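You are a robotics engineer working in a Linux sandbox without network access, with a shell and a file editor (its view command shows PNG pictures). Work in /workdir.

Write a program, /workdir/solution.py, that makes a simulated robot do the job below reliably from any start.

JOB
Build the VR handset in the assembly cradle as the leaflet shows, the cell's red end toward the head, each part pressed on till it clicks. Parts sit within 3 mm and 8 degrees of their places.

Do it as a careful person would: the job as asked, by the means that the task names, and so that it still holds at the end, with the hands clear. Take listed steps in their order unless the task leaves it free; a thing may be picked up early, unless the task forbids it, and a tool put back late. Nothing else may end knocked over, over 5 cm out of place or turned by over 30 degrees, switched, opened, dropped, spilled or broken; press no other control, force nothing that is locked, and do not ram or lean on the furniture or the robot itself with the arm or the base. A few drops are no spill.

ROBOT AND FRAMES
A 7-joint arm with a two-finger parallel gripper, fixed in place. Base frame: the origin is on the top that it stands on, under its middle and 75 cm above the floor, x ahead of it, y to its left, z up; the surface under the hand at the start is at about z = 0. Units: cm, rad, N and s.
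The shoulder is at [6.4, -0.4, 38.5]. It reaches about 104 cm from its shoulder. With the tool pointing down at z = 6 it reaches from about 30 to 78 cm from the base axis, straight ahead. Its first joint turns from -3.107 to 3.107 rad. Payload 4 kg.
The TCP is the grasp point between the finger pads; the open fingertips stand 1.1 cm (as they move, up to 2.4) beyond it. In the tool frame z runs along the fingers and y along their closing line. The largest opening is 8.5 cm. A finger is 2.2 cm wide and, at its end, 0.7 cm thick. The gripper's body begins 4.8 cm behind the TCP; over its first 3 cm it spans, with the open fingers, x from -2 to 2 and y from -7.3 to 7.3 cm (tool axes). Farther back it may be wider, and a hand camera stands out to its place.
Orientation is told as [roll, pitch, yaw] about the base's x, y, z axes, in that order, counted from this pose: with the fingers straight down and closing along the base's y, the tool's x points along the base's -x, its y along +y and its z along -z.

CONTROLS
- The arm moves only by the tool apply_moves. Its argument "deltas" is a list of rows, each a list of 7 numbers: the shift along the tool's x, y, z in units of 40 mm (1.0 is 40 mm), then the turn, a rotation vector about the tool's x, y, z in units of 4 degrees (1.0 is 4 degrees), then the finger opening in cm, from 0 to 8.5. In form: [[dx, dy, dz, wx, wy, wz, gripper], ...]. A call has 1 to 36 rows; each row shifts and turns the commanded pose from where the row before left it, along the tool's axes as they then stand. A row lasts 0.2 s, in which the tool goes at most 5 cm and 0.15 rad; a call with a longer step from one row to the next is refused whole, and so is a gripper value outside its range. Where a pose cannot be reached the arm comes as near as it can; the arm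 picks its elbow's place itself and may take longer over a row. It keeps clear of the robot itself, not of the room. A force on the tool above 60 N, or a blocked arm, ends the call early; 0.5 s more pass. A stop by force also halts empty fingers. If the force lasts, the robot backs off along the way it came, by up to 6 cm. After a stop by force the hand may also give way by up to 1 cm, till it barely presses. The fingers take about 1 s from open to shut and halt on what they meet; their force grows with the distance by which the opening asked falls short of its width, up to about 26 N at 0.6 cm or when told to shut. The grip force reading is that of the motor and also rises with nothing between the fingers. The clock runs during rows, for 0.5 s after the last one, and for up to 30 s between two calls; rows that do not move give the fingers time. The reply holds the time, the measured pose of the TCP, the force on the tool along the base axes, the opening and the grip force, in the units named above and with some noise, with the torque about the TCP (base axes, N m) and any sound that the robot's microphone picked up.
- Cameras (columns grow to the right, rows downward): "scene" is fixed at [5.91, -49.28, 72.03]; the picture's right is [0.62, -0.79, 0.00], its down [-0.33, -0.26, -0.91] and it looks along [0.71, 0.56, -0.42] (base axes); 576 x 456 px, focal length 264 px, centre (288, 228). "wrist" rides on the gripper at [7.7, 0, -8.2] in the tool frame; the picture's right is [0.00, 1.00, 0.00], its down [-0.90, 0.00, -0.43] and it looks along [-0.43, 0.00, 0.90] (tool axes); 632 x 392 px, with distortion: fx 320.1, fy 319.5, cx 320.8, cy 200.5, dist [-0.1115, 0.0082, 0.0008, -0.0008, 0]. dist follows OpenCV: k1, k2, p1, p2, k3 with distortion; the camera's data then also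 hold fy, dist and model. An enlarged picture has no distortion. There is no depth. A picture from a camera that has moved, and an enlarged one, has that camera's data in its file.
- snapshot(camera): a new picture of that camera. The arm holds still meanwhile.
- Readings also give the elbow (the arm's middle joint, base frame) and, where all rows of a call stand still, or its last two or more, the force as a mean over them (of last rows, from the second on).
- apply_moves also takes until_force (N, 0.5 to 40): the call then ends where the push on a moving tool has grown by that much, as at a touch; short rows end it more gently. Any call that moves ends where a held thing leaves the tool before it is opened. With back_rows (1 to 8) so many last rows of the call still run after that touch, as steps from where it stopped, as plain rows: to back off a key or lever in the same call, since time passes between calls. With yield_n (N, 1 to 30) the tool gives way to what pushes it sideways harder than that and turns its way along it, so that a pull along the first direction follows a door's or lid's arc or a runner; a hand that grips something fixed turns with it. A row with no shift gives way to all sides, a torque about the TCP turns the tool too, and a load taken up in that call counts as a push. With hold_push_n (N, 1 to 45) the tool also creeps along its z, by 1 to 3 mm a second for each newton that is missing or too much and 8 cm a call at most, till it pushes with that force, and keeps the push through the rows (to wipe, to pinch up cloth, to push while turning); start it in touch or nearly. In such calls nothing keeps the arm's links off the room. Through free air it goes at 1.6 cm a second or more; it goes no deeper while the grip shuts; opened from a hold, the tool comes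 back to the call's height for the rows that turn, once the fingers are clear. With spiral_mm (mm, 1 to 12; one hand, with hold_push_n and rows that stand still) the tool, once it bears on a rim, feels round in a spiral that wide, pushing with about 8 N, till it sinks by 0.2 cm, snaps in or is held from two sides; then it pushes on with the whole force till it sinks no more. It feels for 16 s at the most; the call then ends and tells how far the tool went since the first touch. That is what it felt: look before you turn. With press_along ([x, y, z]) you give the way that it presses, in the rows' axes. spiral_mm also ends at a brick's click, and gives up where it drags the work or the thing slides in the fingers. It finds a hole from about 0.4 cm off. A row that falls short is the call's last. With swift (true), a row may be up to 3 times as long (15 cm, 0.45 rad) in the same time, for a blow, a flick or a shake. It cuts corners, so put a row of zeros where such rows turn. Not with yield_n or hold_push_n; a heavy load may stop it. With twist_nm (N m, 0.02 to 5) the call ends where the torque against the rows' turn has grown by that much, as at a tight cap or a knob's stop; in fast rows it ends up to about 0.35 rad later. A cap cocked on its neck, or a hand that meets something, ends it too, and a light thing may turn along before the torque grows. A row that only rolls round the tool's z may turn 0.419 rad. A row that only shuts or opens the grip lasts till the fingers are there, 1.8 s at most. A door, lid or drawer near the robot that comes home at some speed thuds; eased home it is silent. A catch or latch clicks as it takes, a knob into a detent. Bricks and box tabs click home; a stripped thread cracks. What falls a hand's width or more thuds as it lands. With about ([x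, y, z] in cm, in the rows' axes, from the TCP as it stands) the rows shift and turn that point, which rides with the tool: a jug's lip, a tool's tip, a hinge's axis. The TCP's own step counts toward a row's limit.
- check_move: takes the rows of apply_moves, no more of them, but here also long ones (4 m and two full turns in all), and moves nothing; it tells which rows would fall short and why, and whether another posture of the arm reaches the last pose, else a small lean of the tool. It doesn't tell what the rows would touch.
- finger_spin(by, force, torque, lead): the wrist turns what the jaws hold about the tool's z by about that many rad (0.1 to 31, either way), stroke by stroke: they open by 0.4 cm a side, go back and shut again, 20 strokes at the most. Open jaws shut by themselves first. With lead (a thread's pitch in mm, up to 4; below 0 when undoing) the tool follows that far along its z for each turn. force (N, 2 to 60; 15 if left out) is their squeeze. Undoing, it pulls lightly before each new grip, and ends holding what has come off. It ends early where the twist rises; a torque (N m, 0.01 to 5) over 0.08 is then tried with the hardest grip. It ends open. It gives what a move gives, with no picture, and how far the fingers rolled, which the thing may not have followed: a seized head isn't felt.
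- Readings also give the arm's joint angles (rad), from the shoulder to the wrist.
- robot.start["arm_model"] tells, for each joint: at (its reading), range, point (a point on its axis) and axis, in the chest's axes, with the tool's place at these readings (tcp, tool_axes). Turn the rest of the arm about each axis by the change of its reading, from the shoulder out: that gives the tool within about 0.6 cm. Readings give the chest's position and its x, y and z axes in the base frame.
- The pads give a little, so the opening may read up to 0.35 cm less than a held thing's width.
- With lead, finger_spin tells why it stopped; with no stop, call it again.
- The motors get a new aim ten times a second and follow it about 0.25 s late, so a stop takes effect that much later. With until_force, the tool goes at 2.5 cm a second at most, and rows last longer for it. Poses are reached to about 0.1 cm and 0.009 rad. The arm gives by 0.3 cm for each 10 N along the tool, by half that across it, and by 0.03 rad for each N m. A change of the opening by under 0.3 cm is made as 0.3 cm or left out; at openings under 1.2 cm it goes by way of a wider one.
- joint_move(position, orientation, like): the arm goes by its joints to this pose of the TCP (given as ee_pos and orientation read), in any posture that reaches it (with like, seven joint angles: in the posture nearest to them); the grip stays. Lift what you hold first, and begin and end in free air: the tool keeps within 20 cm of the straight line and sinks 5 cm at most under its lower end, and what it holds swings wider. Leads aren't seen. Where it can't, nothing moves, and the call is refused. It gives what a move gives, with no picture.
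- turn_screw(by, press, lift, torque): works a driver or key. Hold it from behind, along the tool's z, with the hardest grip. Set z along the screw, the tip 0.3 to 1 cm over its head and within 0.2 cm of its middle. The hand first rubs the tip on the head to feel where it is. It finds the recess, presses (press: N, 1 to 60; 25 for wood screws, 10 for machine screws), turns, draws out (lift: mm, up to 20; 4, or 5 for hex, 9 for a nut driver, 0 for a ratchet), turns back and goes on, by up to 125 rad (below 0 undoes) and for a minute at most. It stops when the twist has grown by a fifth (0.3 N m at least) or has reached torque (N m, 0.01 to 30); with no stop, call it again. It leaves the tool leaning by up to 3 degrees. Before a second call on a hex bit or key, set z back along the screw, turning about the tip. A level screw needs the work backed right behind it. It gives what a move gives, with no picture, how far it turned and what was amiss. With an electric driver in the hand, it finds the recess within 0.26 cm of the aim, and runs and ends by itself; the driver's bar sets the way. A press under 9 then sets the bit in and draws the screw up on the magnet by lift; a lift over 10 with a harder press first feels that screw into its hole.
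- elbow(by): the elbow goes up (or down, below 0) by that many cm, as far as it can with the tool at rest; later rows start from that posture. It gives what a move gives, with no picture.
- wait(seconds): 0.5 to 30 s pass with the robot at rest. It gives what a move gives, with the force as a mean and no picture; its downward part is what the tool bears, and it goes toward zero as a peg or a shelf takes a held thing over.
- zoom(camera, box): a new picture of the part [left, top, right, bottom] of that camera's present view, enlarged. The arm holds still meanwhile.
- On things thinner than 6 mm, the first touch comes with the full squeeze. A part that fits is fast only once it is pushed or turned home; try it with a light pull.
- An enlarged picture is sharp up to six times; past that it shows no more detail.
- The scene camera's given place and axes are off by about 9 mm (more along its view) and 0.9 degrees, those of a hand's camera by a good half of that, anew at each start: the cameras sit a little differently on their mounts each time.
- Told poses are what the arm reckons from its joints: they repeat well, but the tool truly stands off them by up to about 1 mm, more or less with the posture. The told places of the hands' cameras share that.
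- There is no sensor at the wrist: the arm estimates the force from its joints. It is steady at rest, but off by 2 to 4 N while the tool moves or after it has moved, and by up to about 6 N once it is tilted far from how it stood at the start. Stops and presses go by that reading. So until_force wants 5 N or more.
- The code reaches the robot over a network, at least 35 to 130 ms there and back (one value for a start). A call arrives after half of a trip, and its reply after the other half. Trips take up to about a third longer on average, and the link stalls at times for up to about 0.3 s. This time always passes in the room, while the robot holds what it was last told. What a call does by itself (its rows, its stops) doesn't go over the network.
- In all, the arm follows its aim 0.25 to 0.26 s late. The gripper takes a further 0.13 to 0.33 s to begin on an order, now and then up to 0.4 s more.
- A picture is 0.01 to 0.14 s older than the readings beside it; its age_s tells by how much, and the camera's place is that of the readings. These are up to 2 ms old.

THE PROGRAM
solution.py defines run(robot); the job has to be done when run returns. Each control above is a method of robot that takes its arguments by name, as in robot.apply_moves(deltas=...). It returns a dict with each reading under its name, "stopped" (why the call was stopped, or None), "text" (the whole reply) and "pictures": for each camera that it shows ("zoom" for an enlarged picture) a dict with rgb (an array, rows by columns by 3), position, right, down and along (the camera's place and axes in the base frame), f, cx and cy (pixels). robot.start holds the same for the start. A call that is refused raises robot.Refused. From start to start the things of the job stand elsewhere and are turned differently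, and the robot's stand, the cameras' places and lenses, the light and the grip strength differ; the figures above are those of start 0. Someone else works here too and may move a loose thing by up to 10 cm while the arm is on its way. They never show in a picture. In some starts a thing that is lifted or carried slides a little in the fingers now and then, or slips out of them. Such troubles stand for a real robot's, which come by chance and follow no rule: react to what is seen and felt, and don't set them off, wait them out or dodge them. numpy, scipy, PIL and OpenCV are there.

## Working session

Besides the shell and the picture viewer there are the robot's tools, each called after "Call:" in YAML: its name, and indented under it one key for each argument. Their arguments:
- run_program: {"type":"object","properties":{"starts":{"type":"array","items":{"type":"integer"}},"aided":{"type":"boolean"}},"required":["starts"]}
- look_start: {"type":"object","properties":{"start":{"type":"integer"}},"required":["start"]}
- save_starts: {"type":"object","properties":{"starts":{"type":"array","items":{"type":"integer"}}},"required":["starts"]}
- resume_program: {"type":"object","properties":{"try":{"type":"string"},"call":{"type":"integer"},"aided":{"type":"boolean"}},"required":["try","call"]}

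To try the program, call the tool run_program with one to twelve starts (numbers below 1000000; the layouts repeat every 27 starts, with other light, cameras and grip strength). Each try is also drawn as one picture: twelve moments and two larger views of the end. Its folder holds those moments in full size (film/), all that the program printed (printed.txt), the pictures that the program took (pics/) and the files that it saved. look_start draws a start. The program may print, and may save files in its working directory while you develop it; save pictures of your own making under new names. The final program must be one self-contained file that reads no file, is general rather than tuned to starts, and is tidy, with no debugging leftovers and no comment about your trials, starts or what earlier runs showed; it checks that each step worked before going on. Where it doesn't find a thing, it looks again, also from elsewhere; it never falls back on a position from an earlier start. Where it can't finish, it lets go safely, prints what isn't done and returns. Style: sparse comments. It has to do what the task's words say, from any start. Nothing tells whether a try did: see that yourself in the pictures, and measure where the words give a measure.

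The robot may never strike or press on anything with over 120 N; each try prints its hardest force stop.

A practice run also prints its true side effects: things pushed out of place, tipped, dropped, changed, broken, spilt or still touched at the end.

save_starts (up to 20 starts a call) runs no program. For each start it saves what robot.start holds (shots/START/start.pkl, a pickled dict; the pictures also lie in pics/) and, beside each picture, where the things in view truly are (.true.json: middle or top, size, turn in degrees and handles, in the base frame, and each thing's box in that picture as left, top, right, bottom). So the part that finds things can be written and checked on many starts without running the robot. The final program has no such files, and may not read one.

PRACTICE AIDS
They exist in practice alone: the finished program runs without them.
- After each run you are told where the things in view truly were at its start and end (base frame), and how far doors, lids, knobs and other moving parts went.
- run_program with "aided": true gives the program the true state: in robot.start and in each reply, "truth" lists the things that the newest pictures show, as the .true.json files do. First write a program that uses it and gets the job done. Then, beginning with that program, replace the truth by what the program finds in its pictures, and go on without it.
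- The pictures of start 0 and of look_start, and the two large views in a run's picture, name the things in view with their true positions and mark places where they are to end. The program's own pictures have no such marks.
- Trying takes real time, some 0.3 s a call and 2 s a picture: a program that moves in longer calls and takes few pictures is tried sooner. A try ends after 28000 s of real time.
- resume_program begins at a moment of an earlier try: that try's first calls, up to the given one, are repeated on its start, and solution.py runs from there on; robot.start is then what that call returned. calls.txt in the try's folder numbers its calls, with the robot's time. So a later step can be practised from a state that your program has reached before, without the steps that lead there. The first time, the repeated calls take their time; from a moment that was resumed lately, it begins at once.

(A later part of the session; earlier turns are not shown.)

Call:
run_program:
  starts: [155,156,157,158,159,160,161,162,163,164,165,166]

```text
start 155: the program ran to its end; ended at 347 s after 217 calls; force stops 0; side effects: none; picture: runs/075_start155/film.png
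truly, at the start (base frame, cm): lower shell middle [65.0, 33.4, 1.0], turned 6.0 degrees; circuit board middle [34.0, 35.6, 0.7], turned -114.0 degrees; stick module middle [50.1, 18.8, 1.2], turned 9.0 degrees; square key middle [34.8, 13.0, 1.0], turned 116.0 degrees; face plate middle [48.1, 9.7, 0.9], turned -138.0 degrees; thumb cap middle [66.1, 23.3, 0.8], turned 39.0 degrees; battery cell middle [31.9, 31.5, 0.7], turned -36.0 degrees; battery cover middle [63.3, 10.2, 0.8], turned 142.0 degrees; leaflet middle [61.7, 45.9, 14.2], turned 1.0 degrees; parts rest middle [21.5, 26.4, 0.8], turned 37.0 degrees; blue binder middle [86.5, 28.5, 9.2], turned 0.0 degrees
truly, at the end (base frame, cm): lower shell middle [45.2, 28.5, 1.6], turned 0.0 degrees; circuit board middle [40.6, 28.5, 2.5], turned 0.0 degrees; stick module middle [39.6, 28.5, 3.2], turned 0.0 degrees; square key middle [41.7, 29.5, 3.4], turned -90.0 degrees; square key middle [41.7, 27.5, 3.4], turned -180.0 degrees; face plate middle [40.6, 28.5, 2.8], turned 0.0 degrees; thumb cap middle [39.6, 28.5, 4.6], turned 39.0 degrees; battery cover middle [48.1, 28.5, 2.7], turned 0.0 degrees; leaflet middle [61.7, 45.9, 14.2], turned 1.0 degrees; parts rest middle [21.5, 26.4, 0.8], turned 37.0 degrees; blue binder middle [86.5, 28.5, 9.2], turned 0.0 degrees
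truly, parts that move: right black folder cover flap turns from 0 (shut) to 180 (open) degrees: -0 at the start, -0 to -0 on the way, -0 at the end
lower shell: fitted
circuit board: the circuit board is not where it was
circuit board: fitted
stick module: fitted
first key: fitted
second key: fitted
face plate: fitted
thumb cap: fitted
cell: fitted
battery cover: fitted
The handset is built.

start 156: the program ran to its end; ended at 291 s after 190 calls; force stops 0; side effects: none; picture: runs/075_start156/film.png
truly, at the start (base frame, cm): lower shell middle [69.6, 15.0, 1.0], turned 6.0 degrees; circuit board middle [53.8, 8.0, 0.7], turned 152.0 degrees; stick module middle [17.3, 20.5, 1.2], turned 3.0 degrees; square key middle [23.2, 31.8, 1.0], turned -150.0 degrees; square key middle [42.7, 4.4, 1.0], turned -29.0 degrees; face plate middle [45.8, 11.1, 0.9], turned 10.0 degrees; thumb cap middle [43.8, 29.1, 0.8], turned -20.0 degrees; battery cell middle [35.6, 4.2, 0.7], turned -37.0 degrees; battery cover middle [72.5, 28.2, 0.8], turned -72.0 degrees; parts rest middle [26.5, 16.5, 0.8], turned 0.0 degrees; leaflet middle [67.0, 40.9, 14.2], turned 0.0 degrees; label printer plug middle [9.5, 56.5, 3.2], turned -180.0 degrees; ballpoint pen middle [28.6, 69.1, 6.4], turned -180.0 degrees; ballpoint pen middle [28.7, 71.5, 6.4], turned 180.0 degrees; pen pot middle [29.5, 70.0, 4.9], turned 180.0 degrees
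truly, at the end (base frame, cm): lower shell middle [50.1, 23.5, 1.6], turned 0.0 degrees; circuit board middle [45.4, 23.5, 2.5], turned 0.0 degrees; stick module middle [44.4, 23.5, 3.2], turned 0.0 degrees; square key middle [46.5, 22.5, 3.4], turned 180.0 degrees; square key middle [46.6, 24.5, 3.4], turned -1.0 degrees; face plate middle [45.4, 23.5, 2.8], turned 0.0 degrees; thumb cap middle [44.4, 23.5, 4.6], turned -108.0 degrees; battery cover middle [53.0, 23.5, 2.7], turned 0.0 degrees; leaflet middle [67.0, 40.9, 14.2], turned 0.0 degrees; parts rest middle [26.5, 16.5, 0.8], turned 0.0 degrees; blue binder middle [91.5, 23.5, 9.2], turned 0.0 degrees
lower shell: fitted
circuit board: fitted
stick module: fitted
first key: fitted
second key: fitted
face plate: fitted
thumb cap: fitted
cell: fitted
battery cover: fitted
The handset is built.

start 157: the program ran to its end; ended at 334 s after 210 calls; force stops 0; side effects: none; picture: runs/075_start157/film.png
truly, at the start (base frame, cm): lower shell middle [71.0, 0.2, 1.0], turned -127.0 degrees; circuit board middle [47.7, 19.5, 1.3], turned -53.0 degrees; stick module middle [10.5, 29.7, 1.2], turned 104.0 degrees; square key middle [31.6, 14.6, 1.0], turned 12.0 degrees; square key middle [31.8, 26.6, 1.0], turned 174.0 degrees; face plate middle [56.2, 7.4, 0.9], turned -38.0 degrees; thumb cap middle [40.0, 8.1, 0.8], turned -41.0 degrees; battery cell middle [36.9, 5.9, 0.7], turned -179.0 degrees; battery cover middle [67.7, 15.0, 0.8], turned -107.0 degrees; parts rest middle [30.0, -1.5, 0.8], turned 1.0 degrees
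truly, at the end (base frame, cm): lower shell middle [45.2, 18.5, 1.6], turned 0.0 degrees; circuit board middle [40.6, 18.5, 2.5], turned 0.0 degrees; stick module middle [39.6, 18.5, 3.2], turned 0.0 degrees; square key middle [41.7, 19.5, 3.4], turned 0.0 degrees; square key middle [41.7, 17.5, 3.4], turned 90.0 degrees; face plate middle [40.6, 18.5, 2.8], turned 0.0 degrees; thumb cap middle [39.6, 18.5, 4.6], turned -86.0 degrees; battery cover middle [48.2, 18.5, 2.7], turned 0.0 degrees; leaflet middle [54.6, 36.3, 14.2], turned -5.0 degrees; parts rest middle [30.0, -1.5, 0.8], turned 1.0 degrees; blue binder middle [86.5, 18.5, 9.2], turned 0.0 degrees
lower shell: fitted
circuit board: fitted
stick module: fitted
first key: fitted
second key: fitted
face plate: the face plate is not where it was
face plate: fitted
thumb cap: fitted
cell: fitted
battery cover: fitted
The handset is built.

start 158: the program ran to its end; ended at 317 s after 206 calls; force stops 0; side effects: none; picture: runs/075_start158/film.png
truly, at the start (base frame, cm): lower shell middle [60.4, 3.8, 1.0], turned -13.0 degrees; circuit board middle [39.2, 27.6, 1.0], turned -2.0 degrees; stick module middle [36.7, 12.0, 1.2], turned -65.0 degrees; square key middle [51.4, 13.9, 1.0], turned 163.0 degrees; square key middle [48.8, 10.1, 1.0], turned 124.0 degrees; face plate middle [69.9, 19.8, 0.9], turned -178.0 degrees; thumb cap middle [58.3, 17.7, 0.8], turned -125.0 degrees; battery cell middle [18.3, 25.6, 0.7], turned 41.0 degrees; battery cover middle [78.7, 23.5, 0.8], turned 87.0 degrees; parts rest middle [26.5, 16.5, 0.8], turned 0.0 degrees; leaflet middle [64.5, 41.1, 14.2], turned 2.0 degrees
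truly, at the end (base frame, cm): lower shell middle [50.1, 23.5, 1.6], turned 0.0 degrees; circuit board middle [45.4, 23.5, 2.5], turned 0.0 degrees; stick module middle [44.4, 23.5, 3.2], turned -90.0 degrees; square key middle [46.5, 24.5, 3.4], turned -180.0 degrees; square key middle [46.5, 22.5, 3.4], turned 180.0 degrees; face plate middle [45.4, 23.5, 2.8], turned 0.0 degrees; thumb cap middle [44.4, 23.5, 4.6], turned 145.0 degrees; battery cover middle [53.0, 23.5, 2.7], turned 0.0 degrees; leaflet middle [64.5, 41.1, 14.2], turned 2.0 degrees; parts rest middle [26.5, 16.5, 0.8], turned 0.0 degrees; blue binder middle [91.5, 23.5, 9.2], turned 0.0 degrees
lower shell: fitted
circuit board: fitted
stick module: fitted
first key: fitted
second key: fitted
face plate: fitted
thumb cap: fitted
cell: fitted
battery cover: fitted
The handset is built.

start 159: the program ran to its end; ended at 381 s after 244 calls; force stops 0; side effects: none; picture: runs/075_start159/film.png
truly, at the start (base frame, cm): lower shell middle [63.2, 9.4, 1.0], turned 14.0 degrees; circuit board middle [55.3, 24.9, 1.8], turned 126.0 degrees; stick module middle [37.0, 38.5, 1.2], turned -44.0 degrees; square key middle [44.1, 9.5, 1.0], turned -28.0 degrees; square key middle [39.2, 24.1, 1.0], turned 175.0 degrees; face plate middle [46.6, 19.0, 0.9], turned 9.0 degrees; thumb cap middle [74.7, 10.5, 0.8], turned 4.0 degrees; battery cell middle [25.7, 39.1, 0.7], turned 143.0 degrees; battery cover middle [66.6, 21.5, 0.8], turned 19.0 degrees; leaflet middle [64.2, 42.8, 14.2], turned -4.0 degrees
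truly, at the end (base frame, cm): lower shell middle [50.1, 28.4, 1.6], turned 0.0 degrees; circuit board middle [45.4, 28.4, 2.5], turned 0.0 degrees; stick module middle [44.4, 28.4, 3.2], turned -90.0 degrees; square key middle [46.5, 29.4, 3.4], turned 0.0 degrees; square key middle [46.5, 27.4, 3.4], turned -90.0 degrees; face plate middle [45.4, 28.4, 2.8], turned 0.0 degrees; thumb cap middle [44.4, 28.4, 4.6], turned 5.0 degrees; battery cover middle [53.0, 28.4, 2.7], turned 0.0 degrees; leaflet middle [64.2, 42.8, 14.2], turned -4.0 degrees; parts rest middle [26.5, 21.5, 0.8], turned 0.0 degrees; blue binder middle [91.5, 28.5, 9.2], turned 0.0 degrees
truly, parts that move: right black folder cover flap turns from 0 (shut) to 180 (open) degrees: -0 at the start, -0 to -0 on the way, -0 at the end
lower shell: fitted
circuit board: fitted
stick module: fitted
first key: fitted
second key: fitted
face plate: fitted
thumb cap: fitted
cell: fitted
battery cover: fitted
The handset is built.

start 160: the program ran to its end; ended at 87 s after 49 calls; force stops 0; side effects: none; picture: runs/075_start160/film.png
truly, at the start (base frame, cm): lower shell middle [59.9, 26.6, 1.0], turned 104.0 degrees; circuit board middle [34.0, 17.5, 2.1], turned -95.0 degrees; stick module middle [41.8, 22.5, 1.2], turned 97.0 degrees; square key middle [16.6, 32.1, 1.0], turned 12.0 degrees; square key middle [35.5, 36.4, 1.0], turned 147.0 degrees; face plate middle [32.5, 17.1, 0.9], turned 159.0 degrees; thumb cap middle [52.1, 18.2, 0.8], turned -3.0 degrees; battery cell middle [30.0, 4.2, 0.7], turned 112.0 degrees; battery cover middle [47.1, 6.3, 0.8], turned 45.0 degrees; leaflet middle [45.3, 45.5, 14.2], turned 2.0 degrees; parts rest middle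 [16.5, 21.5, 0.8], turned 0.0 degrees; pen pot middle [19.5, 75.0, 4.9], turned 180.0 degrees; ballpoint pen middle [18.7, 76.5, 6.4], turned 180.0 degrees
truly, at the end (base frame, cm): lower shell middle [40.1, 28.5, 1.6], turned 0.0 degrees; circuit board middle [34.0, 17.5, 2.1], turned -95.0 degrees; stick module middle [41.8, 22.5, 1.2], turned 97.0 degrees; square key middle [16.6, 32.1, 1.0], turned 12.0 degrees; square key middle [35.5, 36.4, 1.0], turned 147.0 degrees; face plate middle [32.5, 17.1, 0.9], turned 159.0 degrees; battery cell middle [30.0, 4.2, 0.7], turned 112.0 degrees; battery cover middle [47.1, 6.3, 0.8], turned 45.0 degrees; leaflet middle [45.3, 45.5, 14.2], turned 2.0 degrees; parts rest middle [16.5, 21.5, 0.8], turned 0.0 degrees; blue binder middle [81.5, 28.5, 9.2], turned 0.0 degrees
lower shell: fitted
Stopped, as the circuit board and the face plate are stuck together. Not fitted: circuit board, stick module, first key, second key, face plate, thumb cap, cell, battery cover.

start 161: the program ran to its end; ended at 320 s after 216 calls; force stops 0; side effects: none; picture: runs/075_start161/film.png
truly, at the start (base frame, cm): lower shell middle [65.7, -3.6, 1.0], turned 133.0 degrees; circuit board middle [14.9, 27.5, 0.7], turned 84.0 degrees; stick module middle [32.7, 27.1, 1.2], turned -160.0 degrees; square key middle [36.1, 21.7, 1.0], turned 55.0 degrees; square key middle [47.3, 10.9, 1.0], turned 88.0 degrees; face plate middle [72.4, 17.1, 0.9], turned 34.0 degrees; battery cell middle [43.0, 17.2, 1.3], turned -135.0 degrees; battery cover middle [81.2, -0.5, 0.8], turned -121.0 degrees
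truly, at the end (base frame, cm): lower shell middle [50.1, 18.5, 1.6], turned 0.0 degrees; circuit board middle [45.4, 18.5, 2.5], turned 0.0 degrees; stick module middle [44.4, 18.5, 3.2], turned -89.0 degrees; square key middle [46.5, 17.5, 3.4], turned 90.0 degrees; square key middle [46.5, 19.5, 3.4], turned 90.0 degrees; face plate middle [45.4, 18.5, 2.8], turned 0.0 degrees; thumb cap middle [44.4, 18.5, 4.6], turned 43.0 degrees; battery cover middle [53.0, 18.5, 2.7], turned 0.0 degrees; leaflet middle [62.0, 37.2, 14.2], turned 0.0 degrees; parts rest middle [26.5, 11.5, 0.8], turned 0.0 degrees; blue binder middle [91.5, 18.5, 9.2], turned 0.0 degrees
lower shell: fitted
circuit board: fitted
stick module: fitted
first key: fitted
second key: fitted
face plate: fitted
thumb cap: fitted
cell: fitted
battery cover: fitted
The handset is built.

start 162: the program ran to its end; ended at 340 s after 214 calls; force stops 0; side effects: none; picture: runs/075_start162/film.png
truly, at the start (base frame, cm): lower shell middle [64.8, 1.1, 1.0], turned 111.0 degrees; circuit board middle [31.7, 34.1, 0.7], turned -29.0 degrees; stick module middle [26.1, 17.4, 1.2], turned 17.0 degrees; square key middle [50.0, 22.9, 1.0], turned 96.0 degrees; square key middle [21.3, 19.2, 1.0], turned 159.0 degrees; face plate middle [28.6, 27.5, 0.9], turned 22.0 degrees; thumb cap middle [42.0, 1.9, 0.8], turned 65.0 degrees; battery cell middle [45.0, 9.1, 0.7], turned -131.0 degrees; battery cover middle [74.2, 13.2, 0.8], turned 92.0 degrees; leaflet middle [57.6, 36.1, 14.2], turned -3.0 degrees; parts rest middle [16.5, 11.5, 0.8], turned 0.0 degrees; pen pot middle [19.5, 65.0, 4.9], turned 180.0 degrees
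truly, at the end (base frame, cm): lower shell middle [40.1, 18.5, 1.6], turned 0.0 degrees; circuit board middle [35.5, 18.5, 2.5], turned 0.0 degrees; stick module middle [34.5, 18.5, 3.2], turned 0.0 degrees; square key middle [36.6, 17.5, 3.4], turned 180.0 degrees; square key middle [36.6, 19.5, 3.4], turned 90.0 degrees; face plate middle [35.5, 18.5, 2.8], turned 0.0 degrees; thumb cap middle [34.5, 18.5, 4.6], turned 66.0 degrees; battery cover middle [43.0, 18.5, 2.7], turned 0.0 degrees; leaflet middle [57.6, 36.1, 14.2], turned -3.0 degrees; parts rest middle [16.5, 11.5, 0.8], turned 0.0 degrees; blue binder middle [81.5, 18.5, 9.2], turned 0.0 degrees
truly, parts that move: right black folder cover flap turns from 0 (shut) to 180 (open) degrees: -0 at the start, -0 to -0 on the way, -0 at the end
lower shell: fitted
circuit board: fitted
stick module: fitted
first key: fitted
second key: fitted
face plate: fitted
thumb cap: fitted
cell: fitted
battery cover: fitted
The handset is built.

start 163: the program ran to its end; ended at 289 s after 191 calls; force stops 0; side effects: none; picture: runs/075_start163/film.png
truly, at the start (base frame, cm): lower shell middle [78.1, 16.9, 1.0], turned 23.0 degrees; circuit board middle [50.2, 5.6, 0.7], turned 43.0 degrees; stick module middle [18.1, 24.0, 1.2], turned 175.0 degrees; square key middle [41.5, -2.3, 1.0], turned 15.0 degrees; square key middle [34.0, -5.1, 1.0], turned 19.0 degrees; face plate middle [52.4, -5.8, 0.9], turned 24.0 degrees; thumb cap middle [53.8, 20.3, 0.8], turned -36.0 degrees; battery cell middle [41.5, 5.0, 0.7], turned -31.0 degrees; battery cover middle [71.0, -3.8, 0.8], turned 160.0 degrees; leaflet middle [67.5, 31.5, 14.2], turned 1.0 degrees; right black folder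 cover flap middle [50.3, 64.9, 1.0], turned to -0.0 degrees (shut 0.0, open 180.0); pen pot middle [29.5, 60.0, 4.9], turned 180.0 degrees; blue binder middle [91.5, 13.5, 9.2], turned 0.0 degrees; parts rest middle [26.5, 6.5, 0.8], turned 0.0 degrees
truly, at the end (base frame, cm): lower shell middle [50.1, 13.5, 1.6], turned 0.0 degrees; circuit board middle [45.4, 13.4, 2.5], turned 0.0 degrees; stick module middle [44.4, 13.4, 3.2], turned -180.0 degrees; square key middle [46.5, 14.4, 3.4], turned 0.0 degrees; square key middle [46.5, 12.4, 3.4], turned 90.0 degrees; face plate middle [45.4, 13.4, 2.8], turned 0.0 degrees; thumb cap middle [44.4, 13.4, 4.6], turned 57.0 degrees; battery cover middle [53.0, 13.5, 2.7], turned 0.0 degrees; leaflet middle [67.5, 31.5, 14.2], turned 1.0 degrees; parts rest middle [26.5, 6.5, 0.8], turned 0.0 degrees; blue binder middle [91.5, 13.5, 9.2], turned 0.0 degrees
truly, parts that move: right black folder cover flap turns from 0 (shut) to 180 (open) degrees: -0 at the start, -0 to -0 on the way, -0 at the end
lower shell: fitted
circuit board: fitted
stick module: fitted
first key: fitted
second key: fitted
face plate: fitted
thumb cap: fitted
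cell: fitted
battery cover: fitted
The handset is built.

start 164: the program ran to its end; ended at 280 s after 187 calls; force stops 0; side effects: none; picture: runs/075_start164/film.png
truly, at the start (base frame, cm): lower shell middle [53.1, -2.3, 1.0], turned -5.0 degrees; circuit board middle [39.6, 17.1, 1.0], turned -56.0 degrees; stick module middle [24.5, 27.0, 1.2], turned 8.0 degrees; square key middle [23.0, 23.2, 1.0], turned -101.0 degrees; square key middle [27.0, 33.1, 1.0], turned -150.0 degrees; face plate middle [25.5, 3.7, 0.9], turned -41.0 degrees; thumb cap middle [36.7, -0.9, 0.8], turned 49.0 degrees; battery cell middle [12.0, 30.6, 0.7], turned 5.0 degrees; battery cover middle [66.1, 20.8, 0.8], turned -93.0 degrees
truly, at the end (base frame, cm): lower shell middle [40.2, 23.5, 1.6], turned 0.0 degrees; circuit board middle [35.6, 23.5, 2.5], turned 0.0 degrees; stick module middle [34.6, 23.5, 3.2], turned 0.0 degrees; square key middle [36.7, 22.5, 3.4], turned -90.0 degrees; square key middle [36.7, 24.5, 3.4], turned -90.0 degrees; face plate middle [35.6, 23.5, 2.8], turned 0.0 degrees; thumb cap middle [34.6, 23.5, 4.6], turned 48.0 degrees; battery cover middle [43.2, 23.5, 2.7], turned 0.0 degrees; leaflet middle [57.1, 41.5, 14.2], turned -1.0 degrees; parts rest middle [16.5, 16.5, 0.8], turned 0.0 degrees; blue binder middle [81.5, 23.5, 9.2], turned 0.0 degrees
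truly, parts that move: right black folder cover flap turns from 0 (shut) to 180 (open) degrees: -0 at the start, -0 to -0 on the way, -0 at the end
lower shell: fitted
circuit board: fitted
stick module: fitted
first key: fitted
second key: fitted
face plate: fitted
thumb cap: fitted
cell: fitted
battery cover: fitted
The handset is built.

start 165: the program ran to its end; ended at 330 s after 206 calls; force stops 0; side effects: none; picture: runs/075_start165/film.png
truly, at the start (base frame, cm): lower shell middle [64.6, 12.1, 1.0], turned 99.0 degrees; circuit board middle [40.1, 11.8, 0.7], turned -89.0 degrees; stick module middle [16.5, 28.8, 1.2], turned 40.0 degrees; square key middle [21.3, 33.2, 1.0], turned -135.0 degrees; square key middle [34.2, 32.7, 1.0], turned 85.0 degrees; face plate middle [31.7, 7.9, 0.9], turned -11.0 degrees; thumb cap middle [55.1, 15.9, 0.8], turned 170.0 degrees; battery cell middle [32.3, 39.2, 0.7], turned 131.0 degrees; battery cover middle [63.3, 29.2, 0.8], turned -107.0 degrees; label printer plug middle [4.5, 61.5, 3.2], turned 180.0 degrees; ballpoint pen middle [23.7, 74.1, 6.4], turned -180.0 degrees; ballpoint pen middle [23.7, 76.5, 6.4], turned 180.0 degrees; parts rest middle [21.5, 21.5, 0.8], turned 0.0 degrees; charging tray plug middle [-6.5, 61.5, 3.2], turned 180.0 degrees; pen pot middle [24.5, 75.0, 4.9], turned 180.0 degrees; label printer cord middle [5.9, 71.1, 1.6]
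truly, at the end (base frame, cm): lower shell middle [45.1, 28.4, 1.6], turned 0.0 degrees; circuit board middle [40.5, 28.4, 2.5], turned 0.0 degrees; stick module middle [39.5, 28.4, 3.2], turned 0.0 degrees; square key middle [41.6, 29.4, 3.4], turned 90.0 degrees; square key middle [41.6, 27.4, 3.4], turned -180.0 degrees; face plate middle [40.5, 28.4, 2.8], turned 0.0 degrees; thumb cap middle [39.5, 28.4, 4.6], turned 171.0 degrees; battery cover middle [48.1, 28.4, 2.7], turned 0.0 degrees; leaflet middle [59.2, 46.1, 14.2], turned 1.0 degrees; parts rest middle [21.5, 21.5, 0.8], turned 0.0 degrees; blue binder middle [86.5, 28.5, 9.2], turned 0.0 degrees
lower shell: fitted
circuit board: fitted
stick module: fitted
first key: fitted
second key: fitted
face plate: fitted
thumb cap: fitted
cell: fitted
battery cover: fitted
The handset is built.

start 166: the program ran to its end; ended at 367 s after 224 calls; force stops 0; side effects: none; picture: runs/075_start166/film.png
truly, at the start (base frame, cm): lower shell middle [54.8, 3.3, 1.0], turned -54.0 degrees; circuit board middle [19.9, 30.8, 1.6], turned 149.0 degrees; stick module middle [36.2, 31.6, 1.2], turned 103.0 degrees; square key middle [4.4, 22.1, 1.0], turned 70.0 degrees; square key middle [28.4, 32.0, 1.0], turned -85.0 degrees; face plate middle [25.8, 14.4, 0.9], turned -113.0 degrees; battery cell middle [37.4, 13.8, 0.7], turned -36.0 degrees; battery cover middle [58.4, 25.7, 0.8], turned -161.0 degrees; leaflet middle [52.7, 41.0, 14.2], turned -2.0 degrees; blue binder middle [76.5, 23.5, 9.2], turned 0.0 degrees; green binder middle [80.9, 23.5, 9.2], turned 0.0 degrees
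truly, at the end (base frame, cm): lower shell middle [35.2, 23.5, 1.6], turned 0.0 degrees; circuit board middle [30.6, 23.5, 2.5], turned 0.0 degrees; square key middle [31.7, 22.5, 3.4], turned 90.0 degrees; square key middle [31.7, 24.5, 3.4], turned -90.0 degrees; face plate middle [30.6, 23.5, 2.8], turned 0.0 degrees; thumb cap middle [29.6, 23.5, 4.6], turned -104.0 degrees; battery cover middle [38.2, 23.5, 2.7], turned 0.0 degrees; leaflet middle [52.7, 41.0, 14.2], turned -2.0 degrees; parts rest middle [11.5, 16.5, 0.8], turned 0.0 degrees; blue binder middle [76.5, 23.5, 9.2], turned 0.0 degrees; green binder middle [80.9, 23.5, 9.2], turned 0.0 degrees
truly, parts that move: right black folder cover flap turns from 0 (shut) to 180 (open) degrees: -0 at the start, -0 to -0 on the way, -0 at the end
lower shell: fitted
circuit board: fitted
stick module: fitted
first key: fitted
second key: fitted
face plate: fitted
thumb cap: fitted
cell: fitted
battery cover: fitted
The handset is built.
```

```bash
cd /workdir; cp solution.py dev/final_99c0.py
```

```text
(no output)
```

View /workdir/runs/075_start166/film.png

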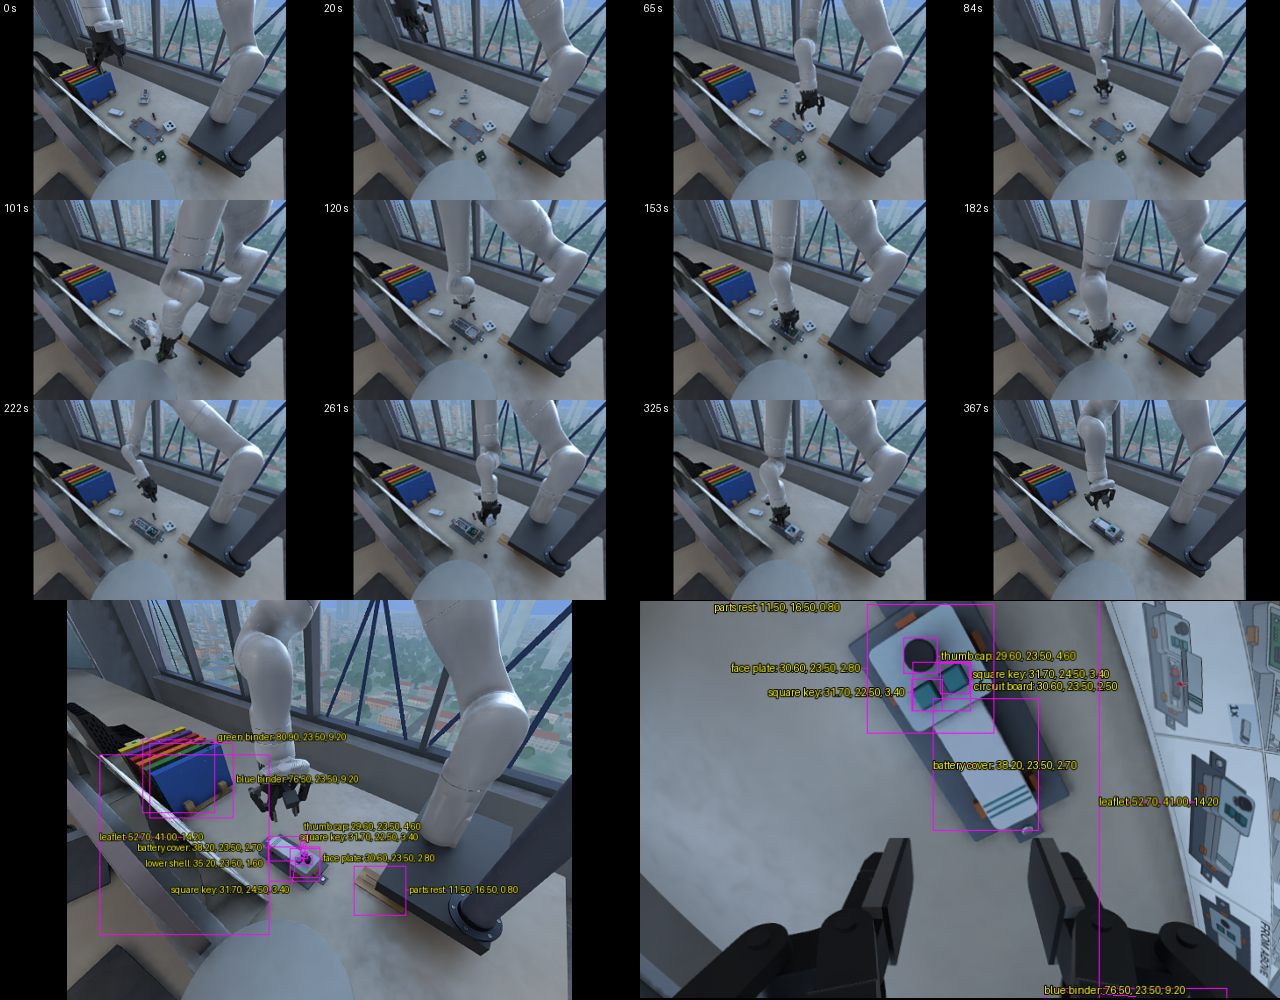

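Call:
run_program:
  starts: [167,168,169,170,171,172,173,174,175,176,177,178]

```text
start 167: the program ran to its end; ended at 337 s after 218 calls; force stops 0; side effects: none; picture: runs/076_start167/film.png
truly, at the start (base frame, cm): lower shell middle [66.5, 4.9, 1.0], turned 152.0 degrees; circuit board middle [53.5, 12.2, 1.0], turned 40.0 degrees; stick module middle [36.8, 10.7, 1.2], turned 152.0 degrees; square key middle [41.8, 12.0, 1.0], turned -26.0 degrees; face plate middle [66.9, 21.8, 0.9], turned 92.0 degrees; thumb cap middle [48.6, -3.1, 0.8], turned 156.0 degrees; battery cell middle [49.4, 4.8, 0.7], turned -166.0 degrees; battery cover middle [81.4, 12.8, 0.8], turned -47.0 degrees; leaflet middle [60.9, 34.3, 14.2], turned -2.0 degrees; parts rest middle [26.5, 11.5, 0.8], turned 0.0 degrees
truly, at the end (base frame, cm): lower shell middle [50.2, 18.5, 1.6], turned 0.0 degrees; circuit board middle [45.6, 18.5, 2.5], turned 0.0 degrees; stick module middle [44.6, 18.5, 3.2], turned 90.0 degrees; square key middle [46.7, 19.5, 3.4], turned -90.0 degrees; square key middle [46.7, 17.5, 3.4], turned 0.0 degrees; face plate middle [45.6, 18.5, 2.8], turned 0.0 degrees; thumb cap middle [44.6, 18.5, 4.6], turned 155.0 degrees; battery cover middle [53.2, 18.4, 2.7], turned 0.0 degrees; leaflet middle [60.9, 34.3, 14.2], turned -2.0 degrees; parts rest middle [26.5, 11.5, 0.8], turned 0.0 degrees; blue binder middle [91.5, 18.5, 9.2], turned 0.0 degrees
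lower shell: fitted
circuit board: the circuit board is not where it was
circuit board: fitted
stick module: fitted
first key: fitted
second key: fitted
face plate: fitted
thumb cap: fitted
cell: fitted
battery cover: fitted
The handset is built.

start 168: the program ran to its end; ended at 374 s after 215 calls; force stops 0; side effects: none; picture: runs/076_start168/film.png
truly, at the start (base frame, cm): lower shell middle [48.3, -27.0, 1.0], turned -41.0 degrees; circuit board middle [28.2, 26.7, 0.7], turned -122.0 degrees; stick module middle [47.0, 5.8, 1.2], turned 153.0 degrees; square key middle [29.5, 16.0, 1.0], turned -156.0 degrees; square key middle [9.3, 27.1, 1.0], turned -151.0 degrees; face plate middle [24.0, -10.3, 0.9], turned 175.0 degrees; thumb cap middle [36.8, -10.9, 0.8], turned 119.0 degrees; battery cell middle [25.3, 18.8, 0.7], turned 42.0 degrees; battery cover middle [53.3, -14.5, 0.8], turned -122.0 degrees; blue binder middle [67.2, -26.9, 9.2], turned -45.0 degrees; green binder middle [70.3, -30.0, 9.2], turned -45.0 degrees; orange binder middle [73.4, -33.1, 9.2], turned -45.0 degrees; red binder middle [76.5, -36.2, 9.2], turned -45.0 degrees; leaflet middle [62.1, 3.7, 14.2], turned -44.0 degrees; purple binder middle [79.6, -39.3, 9.2], turned -45.0 degrees; slotted sorter middle [75.0, -34.6, 2.5], turned -45.0 degrees
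truly, at the end (base frame, cm): lower shell middle [38.0, 2.4, 1.6], turned -45.0 degrees; circuit board middle [34.7, 5.7, 2.5], turned -45.0 degrees; stick module middle [34.0, 6.4, 3.2], turned -135.0 degrees; square key middle [36.2, 5.6, 3.4], turned 135.0 degrees; square key middle [34.8, 4.2, 3.4], turned 135.0 degrees; face plate middle [34.7, 5.7, 2.8], turned -45.0 degrees; thumb cap middle [34.0, 6.4, 4.6], turned 74.0 degrees; battery cover middle [40.1, 0.3, 2.7], turned -45.0 degrees; leaflet middle [62.1, 3.7, 14.2], turned -44.0 degrees; parts rest middle [16.3, 14.1, 0.8], turned -45.0 degrees; blue binder middle [67.2, -26.9, 9.2], turned -45.0 degrees
lower shell: fitted
circuit board: stopped in row 6: the held thing left the tool; the commanded pose is now the measured one
circuit board: fitted
stick module: fitted
first key: fitted
second key: fitted
face plate: fitted
thumb cap: fitted
cell: fitted
battery cover: fitted
The handset is built.

start 169: the program ran to its end; ended at 329 s after 204 calls; force stops 0; side effects: none; picture: runs/076_start169/film.png
truly, at the start (base frame, cm): lower shell middle [69.4, 15.3, 1.0], turned -114.0 degrees; circuit board middle [23.6, 12.3, 1.6], turned 154.0 degrees; stick module middle [30.7, 18.7, 1.2], turned 50.0 degrees; square key middle [47.5, 35.4, 1.0], turned 119.0 degrees; square key middle [35.2, 33.2, 1.0], turned -84.0 degrees; face plate middle [57.9, 34.9, 0.9], turned -83.0 degrees; thumb cap middle [72.8, 28.9, 0.8], turned 108.0 degrees; battery cell middle [9.3, 36.0, 0.7], turned -173.0 degrees; battery cover middle [44.6, 12.8, 0.8], turned 100.0 degrees; parts rest middle [20.7, 14.8, 0.8], turned -34.0 degrees
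truly, at the end (base frame, cm): lower shell middle [45.1, 28.5, 1.6], turned 0.0 degrees; circuit board middle [40.5, 28.6, 2.5], turned 0.0 degrees; stick module middle [39.5, 28.6, 3.2], turned 0.0 degrees; square key middle [41.6, 27.6, 3.4], turned -91.0 degrees; square key middle [41.6, 29.6, 3.4], turned -90.0 degrees; face plate middle [40.5, 28.6, 2.8], turned 0.0 degrees; thumb cap middle [39.5, 28.6, 4.6], turned 109.0 degrees; battery cover middle [48.1, 28.5, 2.7], turned 0.0 degrees; leaflet middle [62.2, 46.4, 14.2], turned -1.0 degrees; parts rest middle [20.7, 14.8, 0.8], turned -34.0 degrees; blue binder middle [86.5, 28.5, 9.2], turned 0.0 degrees
truly, parts that move: right black folder cover flap turns from 0 (shut) to 180 (open) degrees: -0 at the start, -0 to -0 on the way, -0 at the end
lower shell: fitted
circuit board: fitted
stick module: fitted
first key: fitted
second key: fitted
face plate: fitted
thumb cap: fitted
cell: fitted
battery cover: fitted
The handset is built.

start 170: the program ran to its end; ended at 323 s after 214 calls; force stops 0; side effects: none; picture: runs/076_start170/film.png
truly, at the start (base frame, cm): lower shell middle [69.3, 10.6, 1.0], turned 178.0 degrees; circuit board middle [43.1, 22.2, 1.0], turned 131.0 degrees; stick module middle [52.9, 23.1, 1.2], turned -42.0 degrees; square key middle [35.4, 10.4, 1.0], turned -18.0 degrees; square key middle [33.9, 19.2, 1.0], turned -138.0 degrees; face plate middle [21.9, 33.1, 0.9], turned 48.0 degrees; thumb cap middle [49.8, 17.9, 0.8], turned -70.0 degrees; battery cell middle [30.4, 26.4, 1.0], turned 85.0 degrees; battery cover middle [61.8, 31.9, 0.8], turned -163.0 degrees; leaflet middle [54.0, 46.2, 14.2], turned -2.0 degrees; parts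 rest middle [16.5, 21.5, 0.8], turned 0.0 degrees
truly, at the end (base frame, cm): lower shell middle [40.2, 28.6, 1.6], turned 0.0 degrees; circuit board middle [35.6, 28.6, 2.5], turned 0.0 degrees; square key middle [36.7, 29.6, 3.4], turned 0.0 degrees; square key middle [36.7, 27.6, 3.4], turned -90.0 degrees; face plate middle [35.6, 28.6, 2.8], turned 0.0 degrees; thumb cap middle [34.6, 28.6, 4.6], turned -69.0 degrees; battery cover middle [43.2, 28.6, 2.7], turned 0.0 degrees; leaflet middle [54.0, 46.2, 14.2], turned -2.0 degrees; parts rest middle [16.5, 21.5, 0.8], turned 0.0 degrees; blue binder middle [81.5, 28.5, 9.2], turned 0.0 degrees; green binder middle [85.9, 28.5, 9.2], turned 0.0 degrees
lower shell: fitted
circuit board: fitted
stick module: fitted
first key: fitted
second key: fitted
face plate: fitted
thumb cap: fitted
cell: fitted
battery cover: fitted
The handset is built.

start 171: the program ran to its end; ended at 322 s after 203 calls; force stops 0; side effects: none; picture: runs/076_start171/film.png
truly, at the start (base frame, cm): lower shell middle [65.0, 18.2, 1.0], turned 35.0 degrees; circuit board middle [36.9, 31.2, 0.7], turned 83.0 degrees; square key middle [23.9, 34.2, 1.0], turned -126.0 degrees; square key middle [34.6, 36.8, 1.0], turned -8.0 degrees; face plate middle [39.7, 6.1, 0.9], turned -8.0 degrees; thumb cap middle [45.0, 31.8, 0.8], turned 170.0 degrees; battery cell middle [44.7, 23.6, 1.3], turned -3.0 degrees; battery cover middle [60.5, 2.0, 0.8], turned -145.0 degrees; leaflet middle [62.0, 40.8, 14.2], turned 0.0 degrees; parts rest middle [21.5, 16.5, 0.8], turned 0.0 degrees; ballpoint pen middle [23.6, 69.1, 6.4], turned -180.0 degrees; label printer plug middle [4.5, 56.5, 3.2], turned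 180.0 degrees; ballpoint pen middle [23.7, 71.5, 6.4], turned 180.0 degrees; pen pot middle [24.5, 70.0, 4.9], turned 180.0 degrees
truly, at the end (base frame, cm): lower shell middle [45.1, 23.5, 1.6], turned 0.0 degrees; circuit board middle [40.5, 23.5, 2.5], turned 0.0 degrees; stick module middle [39.5, 23.5, 3.2], turned 90.0 degrees; square key middle [41.6, 22.5, 3.4], turned 90.0 degrees; square key middle [41.6, 24.5, 3.4], turned -90.0 degrees; face plate middle [40.5, 23.5, 2.8], turned 0.0 degrees; thumb cap middle [39.5, 23.5, 4.6], turned -99.0 degrees; battery cover middle [48.1, 23.5, 2.7], turned 0.0 degrees; leaflet middle [62.0, 40.8, 14.2], turned 0.0 degrees; parts rest middle [21.5, 16.5, 0.8], turned 0.0 degrees; blue binder middle [86.5, 23.5, 9.2], turned 0.0 degrees
truly, parts that move: right black folder cover flap turns from 0 (shut) to 180 (open) degrees: -0 at the start, -0 to -0 on the way, -0 at the end; printer lid turns from 0 (shut) to 105 (open) degrees: -0 at the start, -0 to -0 on the way, -0 at the end
lower shell: fitted
circuit board: fitted
stick module: fitted
first key: fitted
second key: fitted
face plate: fitted
thumb cap: fitted
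cell: fitted
battery cover: fitted
The handset is built.

start 172: the program ran to its end; ended at 427 s after 246 calls; force stops 0; side effects: none; picture: runs/076_start172/film.png
truly, at the start (base frame, cm): lower shell middle [18.3, -21.7, 1.0], turned -104.0 degrees; circuit board middle [54.7, -22.4, 1.0], turned 58.0 degrees; stick module middle [46.4, -34.5, 1.2], turned 51.0 degrees; square key middle [48.6, -5.9, 1.0], turned -99.0 degrees; square key middle [83.6, -19.8, 1.0], turned 122.0 degrees; face plate middle [54.1, -14.5, 0.9], turned -95.0 degrees; battery cell middle [63.8, -30.7, 0.7], turned 131.0 degrees; battery cover middle [42.8, -19.2, 0.8], turned -119.0 degrees; leaflet middle [34.2, -43.7, 14.2], turned 179.0 degrees; blue binder middle [3.5, -28.5, 9.2], turned 180.0 degrees; green binder middle [-0.9, -28.5, 9.2], turned 180.0 degrees; red binder middle [-9.7, -28.5, 9.2], turned 180.0 degrees; slotted sorter middle [-7.5, -28.5, 2.5], turned 180.0 degrees; purple binder middle [-14.1, -28.5, 9.2], turned 180.0 degrees
truly, at the end (base frame, cm): lower shell middle [44.9, -28.6, 1.6], turned -180.0 degrees; circuit board middle [49.5, -28.5, 2.5], turned -180.0 degrees; square key middle [48.4, -27.6, 3.4], turned 180.0 degrees; square key middle [48.4, -29.6, 3.4], turned -90.0 degrees; face plate middle [49.5, -28.5, 2.8], turned -180.0 degrees; thumb cap middle [50.5, -28.5, 4.6], turned 137.0 degrees; battery cover middle [41.9, -28.6, 2.7], turned -180.0 degrees; leaflet middle [34.2, -43.7, 14.2], turned 179.0 degrees; parts rest middle [68.5, -21.5, 0.8], turned 180.0 degrees; blue binder middle [3.5, -28.5, 9.2], turned 180.0 degrees; green binder middle [-0.9, -28.5, 9.2], turned 180.0 degrees
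lower shell: fitted
circuit board: fitted
stick module: fitted
first key: fitted
second key: fitted
face plate: fitted
thumb cap: fitted
cell: fitted
battery cover: fitted
The handset is built.

start 173: the program ran to its end; ended at 313 s after 197 calls; force stops 0; side effects: none; picture: runs/076_start173/film.png
truly, at the start (base frame, cm): lower shell middle [35.9, -39.1, 1.0], turned 10.0 degrees; circuit board middle [35.1, 6.9, 0.7], turned -157.0 degrees; stick module middle [53.8, -15.1, 1.2], turned -151.0 degrees; square key middle [40.8, 3.3, 1.0], turned -54.0 degrees; square key middle [45.9, -8.3, 1.0], turned 162.0 degrees; face plate middle [30.0, -14.4, 1.0], turned 56.0 degrees; thumb cap middle [20.9, -18.4, 0.8], turned 126.0 degrees; battery cell middle [31.9, -24.5, 0.7], turned 43.0 degrees; battery cover middle [56.5, -30.6, 0.8], turned -143.0 degrees; leaflet middle [63.9, -11.9, 14.2], turned -44.0 degrees; blue binder middle [70.7, -44.5, 9.2], turned -45.0 degrees; green binder middle [73.8, -47.7, 9.2], turned -45.0 degrees
truly, at the end (base frame, cm): lower shell middle [41.5, -15.4, 1.6], turned -45.0 degrees; circuit board middle [38.2, -12.1, 2.5], turned -45.0 degrees; stick module middle [37.5, -11.4, 3.2], turned -45.0 degrees; square key middle [39.7, -12.2, 3.4], turned -135.0 degrees; square key middle [38.3, -13.6, 3.4], turned 135.0 degrees; face plate middle [38.2, -12.1, 2.8], turned -45.0 degrees; thumb cap middle [37.5, -11.4, 4.6], turned 172.0 degrees; battery cover middle [43.6, -17.4, 2.7], turned -45.0 degrees; leaflet middle [63.9, -11.9, 14.2], turned -44.0 degrees; parts rest middle [19.8, -3.5, 0.8], turned -45.0 degrees; blue binder middle [70.7, -44.5, 9.2], turned -45.0 degrees
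lower shell: fitted
circuit board: fitted
stick module: fitted
first key: fitted
second key: fitted
face plate: fitted
thumb cap: fitted
cell: fitted
battery cover: fitted
The handset is built.

start 174: the program ran to its end; ended at 359 s after 226 calls; force stops 0; side effects: none; picture: runs/076_start174/film.png
truly, at the start (base frame, cm): lower shell middle [69.3, 15.0, 1.0], turned 124.0 degrees; circuit board middle [44.0, 28.4, 1.3], turned -172.0 degrees; stick module middle [22.2, 28.8, 1.2], turned 162.0 degrees; square key middle [43.7, 33.8, 1.0], turned 106.0 degrees; square key middle [28.7, 29.0, 1.0], turned -178.0 degrees; face plate middle [54.9, 15.8, 0.9], turned -146.0 degrees; thumb cap middle [75.4, 28.2, 0.8], turned -69.0 degrees; battery cell middle [36.1, 22.5, 1.1], turned -94.0 degrees; battery cover middle [59.2, 30.5, 0.8], turned 153.0 degrees
truly, at the end (base frame, cm): lower shell middle [45.1, 28.5, 1.6], turned 1.0 degrees; circuit board middle [40.5, 28.4, 2.5], turned 1.0 degrees; stick module middle [39.5, 28.4, 3.2], turned 91.0 degrees; square key middle [41.6, 27.4, 3.4], turned -89.0 degrees; square key middle [41.5, 29.4, 3.4], turned 90.0 degrees; face plate middle [40.5, 28.4, 2.8], turned 1.0 degrees; thumb cap middle [39.5, 28.4, 4.6], turned -24.0 degrees; battery cover middle [48.0, 28.5, 2.7], turned 0.0 degrees; leaflet middle [62.4, 46.5, 14.2], turned -1.0 degrees; parts rest middle [21.5, 21.5, 0.8], turned 0.0 degrees; blue binder middle [86.5, 28.5, 9.2], turned 0.0 degrees
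truly, parts that move: right black folder cover flap turns from 0 (shut) to 180 (open) degrees: -0 at the start, -0 to -0 on the way, -0 at the end
lower shell: the circuit board is not where it was
lower shell: fitted
circuit board: fitted
stick module: fitted
first key: fitted
second key: fitted
face plate: fitted
thumb cap: fitted
cell: fitted
battery cover: fitted
The handset is built.

start 175: the program ran to its end; ended at 296 s after 196 calls; force stops 0; side effects: none; picture: runs/076_start175/film.png
truly, at the start (base frame, cm): lower shell middle [62.9, 25.1, 1.0], turned -35.0 degrees; circuit board middle [27.9, 13.9, 0.7], turned -27.0 degrees; stick module middle [29.0, 32.9, 1.2], turned 65.0 degrees; face plate middle [13.6, 37.1, 0.9], turned 132.0 degrees; thumb cap middle [56.8, 12.8, 0.8], turned 53.0 degrees; battery cell middle [36.2, 13.9, 0.7], turned 173.0 degrees; battery cover middle [48.3, 22.7, 0.8], turned -144.0 degrees; blue binder middle [81.5, 28.5, 9.2], turned 0.0 degrees; leaflet middle [48.7, 44.2, 14.2], turned 0.0 degrees; green binder middle [85.9, 28.5, 9.2], turned 0.0 degrees; orange binder middle [90.3, 28.5, 9.2], turned 0.0 degrees
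truly, at the end (base frame, cm): lower shell middle [40.2, 28.6, 1.6], turned 0.0 degrees; circuit board middle [35.6, 28.6, 2.5], turned 0.0 degrees; square key middle [36.7, 29.6, 3.4], turned 180.0 degrees; square key middle [36.7, 27.6, 3.4], turned 90.0 degrees; face plate middle [35.6, 28.6, 2.8], turned 0.0 degrees; thumb cap middle [34.6, 28.6, 4.6], turned 53.0 degrees; battery cover middle [43.1, 28.6, 2.7], turned 0.0 degrees; leaflet middle [48.7, 44.2, 14.2], turned 0.0 degrees; parts rest middle [16.5, 21.5, 0.8], turned 0.0 degrees; blue binder middle [81.5, 28.5, 9.2], turned 0.0 degrees; green binder middle [85.9, 28.5, 9.2], turned 0.0 degrees
lower shell: fitted
circuit board: fitted
stick module: fitted
first key: fitted
second key: fitted
face plate: fitted
thumb cap: fitted
cell: fitted
battery cover: fitted
The handset is built.

start 176: the program ran to its end; ended at 457 s after 260 calls; force stops 0; side effects: none; picture: runs/076_start176/film.png
truly, at the start (base frame, cm): lower shell middle [48.9, -46.3, 1.0], turned 155.0 degrees; circuit board middle [18.8, -21.2, 2.1], turned -117.0 degrees; stick module middle [37.1, -20.7, 1.2], turned 135.0 degrees; square key middle [29.0, 12.2, 1.0], turned 100.0 degrees; square key middle [30.4, -1.9, 1.0], turned -104.0 degrees; face plate middle [17.6, -18.2, 0.9], turned -11.0 degrees; thumb cap middle [32.5, -6.5, 0.8], turned 153.0 degrees; battery cell middle [36.0, -12.2, 1.0], turned 158.0 degrees; battery cover middle [57.9, -33.9, 0.8], turned 126.0 degrees; parts rest middle [23.3, -7.1, 0.8], turned -45.0 degrees; leaflet middle [64.9, -18.0, 14.2], turned -51.0 degrees
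truly, at the end (base frame, cm): lower shell middle [45.0, -18.8, 1.6], turned -45.0 degrees; circuit board middle [41.7, -15.5, 2.5], turned -45.0 degrees; stick module middle [41.0, -14.8, 3.2], turned 135.0 degrees; square key middle [41.8, -17.0, 3.4], turned -135.0 degrees; square key middle [43.2, -15.6, 3.4], turned -135.0 degrees; face plate middle [41.7, -15.5, 2.8], turned -45.0 degrees; thumb cap middle [41.0, -14.8, 4.6], turned 108.0 degrees; battery cover middle [47.1, -20.9, 2.7], turned -45.0 degrees; leaflet middle [64.9, -18.0, 14.2], turned -51.0 degrees; parts rest middle [23.3, -7.1, 0.8], turned -45.0 degrees; blue binder middle [74.2, -48.1, 9.2], turned -45.0 degrees
lower shell: fitted
circuit board: fitted
stick module: the stick module is not where it was
stick module: fitted
first key: fitted
second key: fitted
face plate: fitted
thumb cap: fitted
cell: fitted
battery cover: fitted
The handset is built.

start 177: the program ran to its end; ended at 355 s after 211 calls; force stops 0; side effects: none; picture: runs/076_start177/film.png
truly, at the start (base frame, cm): lower shell middle [71.1, 0.9, 1.0], turned 88.0 degrees; circuit board middle [34.7, 16.1, 1.2], turned 145.0 degrees; square key middle [37.4, 2.8, 1.0], turned 24.0 degrees; face plate middle [30.7, 25.6, 0.9], turned 124.0 degrees; thumb cap middle [55.6, 25.1, 0.8], turned -140.0 degrees; battery cell middle [43.3, 4.6, 0.7], turned -63.0 degrees; battery cover middle [71.6, 19.1, 0.8], turned 155.0 degrees; parts rest middle [21.5, 11.5, 0.8], turned 0.0 degrees
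truly, at the end (base frame, cm): lower shell middle [45.1, 18.5, 1.6], turned 0.0 degrees; circuit board middle [40.5, 18.5, 2.5], turned 0.0 degrees; stick module middle [39.5, 18.5, 3.2], turned -90.0 degrees; square key middle [41.6, 17.5, 3.4], turned -179.0 degrees; square key middle [41.6, 19.5, 3.4], turned 0.0 degrees; face plate middle [40.5, 18.5, 2.8], turned 0.0 degrees; thumb cap middle [39.5, 18.5, 4.6], turned -49.0 degrees; battery cover middle [48.1, 18.5, 2.7], turned 0.0 degrees; leaflet middle [62.0, 35.8, 14.2], turned 0.0 degrees; parts rest middle [21.5, 11.5, 0.8], turned 0.0 degrees; blue binder middle [86.5, 18.5, 9.2], turned 0.0 degrees
lower shell: fitted
circuit board: fitted
stick module: fitted
first key: fitted
second key: fitted
face plate: fitted
thumb cap: fitted
cell: fitted
battery cover: fitted
The handset is built.

start 178: the program ran to its end; ended at 286 s after 192 calls; force stops 0; side effects: none; picture: runs/076_start178/film.png
truly, at the start (base frame, cm): lower shell middle [67.2, 19.9, 1.0], turned -148.0 degrees; circuit board middle [33.3, 28.7, 1.1], turned 63.0 degrees; stick module middle [37.5, 38.2, 1.2], turned -27.0 degrees; square key middle [37.7, 20.1, 1.0], turned 16.0 degrees; square key middle [13.6, 30.3, 1.0], turned 63.0 degrees; face plate middle [33.6, 4.3, 0.9], turned 98.0 degrees; thumb cap middle [27.0, 31.9, 0.8], turned 96.0 degrees; battery cell middle [44.7, 17.1, 0.7], turned -105.0 degrees; battery cover middle [67.4, 33.3, 0.8], turned -14.0 degrees; parts rest middle [21.5, 21.5, 0.8], turned 0.0 degrees; leaflet middle [62.3, 46.4, 14.2], turned 0.0 degrees; ballpoint pen middle [23.7, 74.1, 6.4], turned -180.0 degrees; label printer plug middle [4.5, 61.5,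 3.2], turned 180.0 degrees; ballpoint pen middle [23.7, 76.5, 6.4], turned 180.0 degrees; pen pot middle [24.5, 75.0, 4.9], turned 180.0 degrees
truly, at the end (base frame, cm): lower shell middle [45.1, 28.5, 1.6], turned 0.0 degrees; circuit board middle [40.5, 28.5, 2.5], turned 0.0 degrees; stick module middle [39.5, 28.5, 3.2], turned 0.0 degrees; square key middle [41.6, 29.5, 3.4], turned 0.0 degrees; square key middle [41.6, 27.5, 3.4], turned 90.0 degrees; face plate middle [40.5, 28.5, 2.8], turned 0.0 degrees; thumb cap middle [39.5, 28.5, 4.6], turned 97.0 degrees; battery cover middle [48.0, 28.5, 2.7], turned 0.0 degrees; leaflet middle [62.3, 46.4, 14.2], turned 0.0 degrees; parts rest middle [21.5, 21.5, 0.8], turned 0.0 degrees; blue binder middle [86.5, 28.5, 9.2], turned 0.0 degrees
truly, parts that move: right black folder cover flap turns from 0 (shut) to 180 (open) degrees: -0 at the start, -0 to -0 on the way, -0 at the end
lower shell: fitted
circuit board: fitted
stick module: fitted
first key: fitted
second key: fitted
face plate: fitted
thumb cap: fitted
cell: fitted
battery cover: fitted
The handset is built.
```

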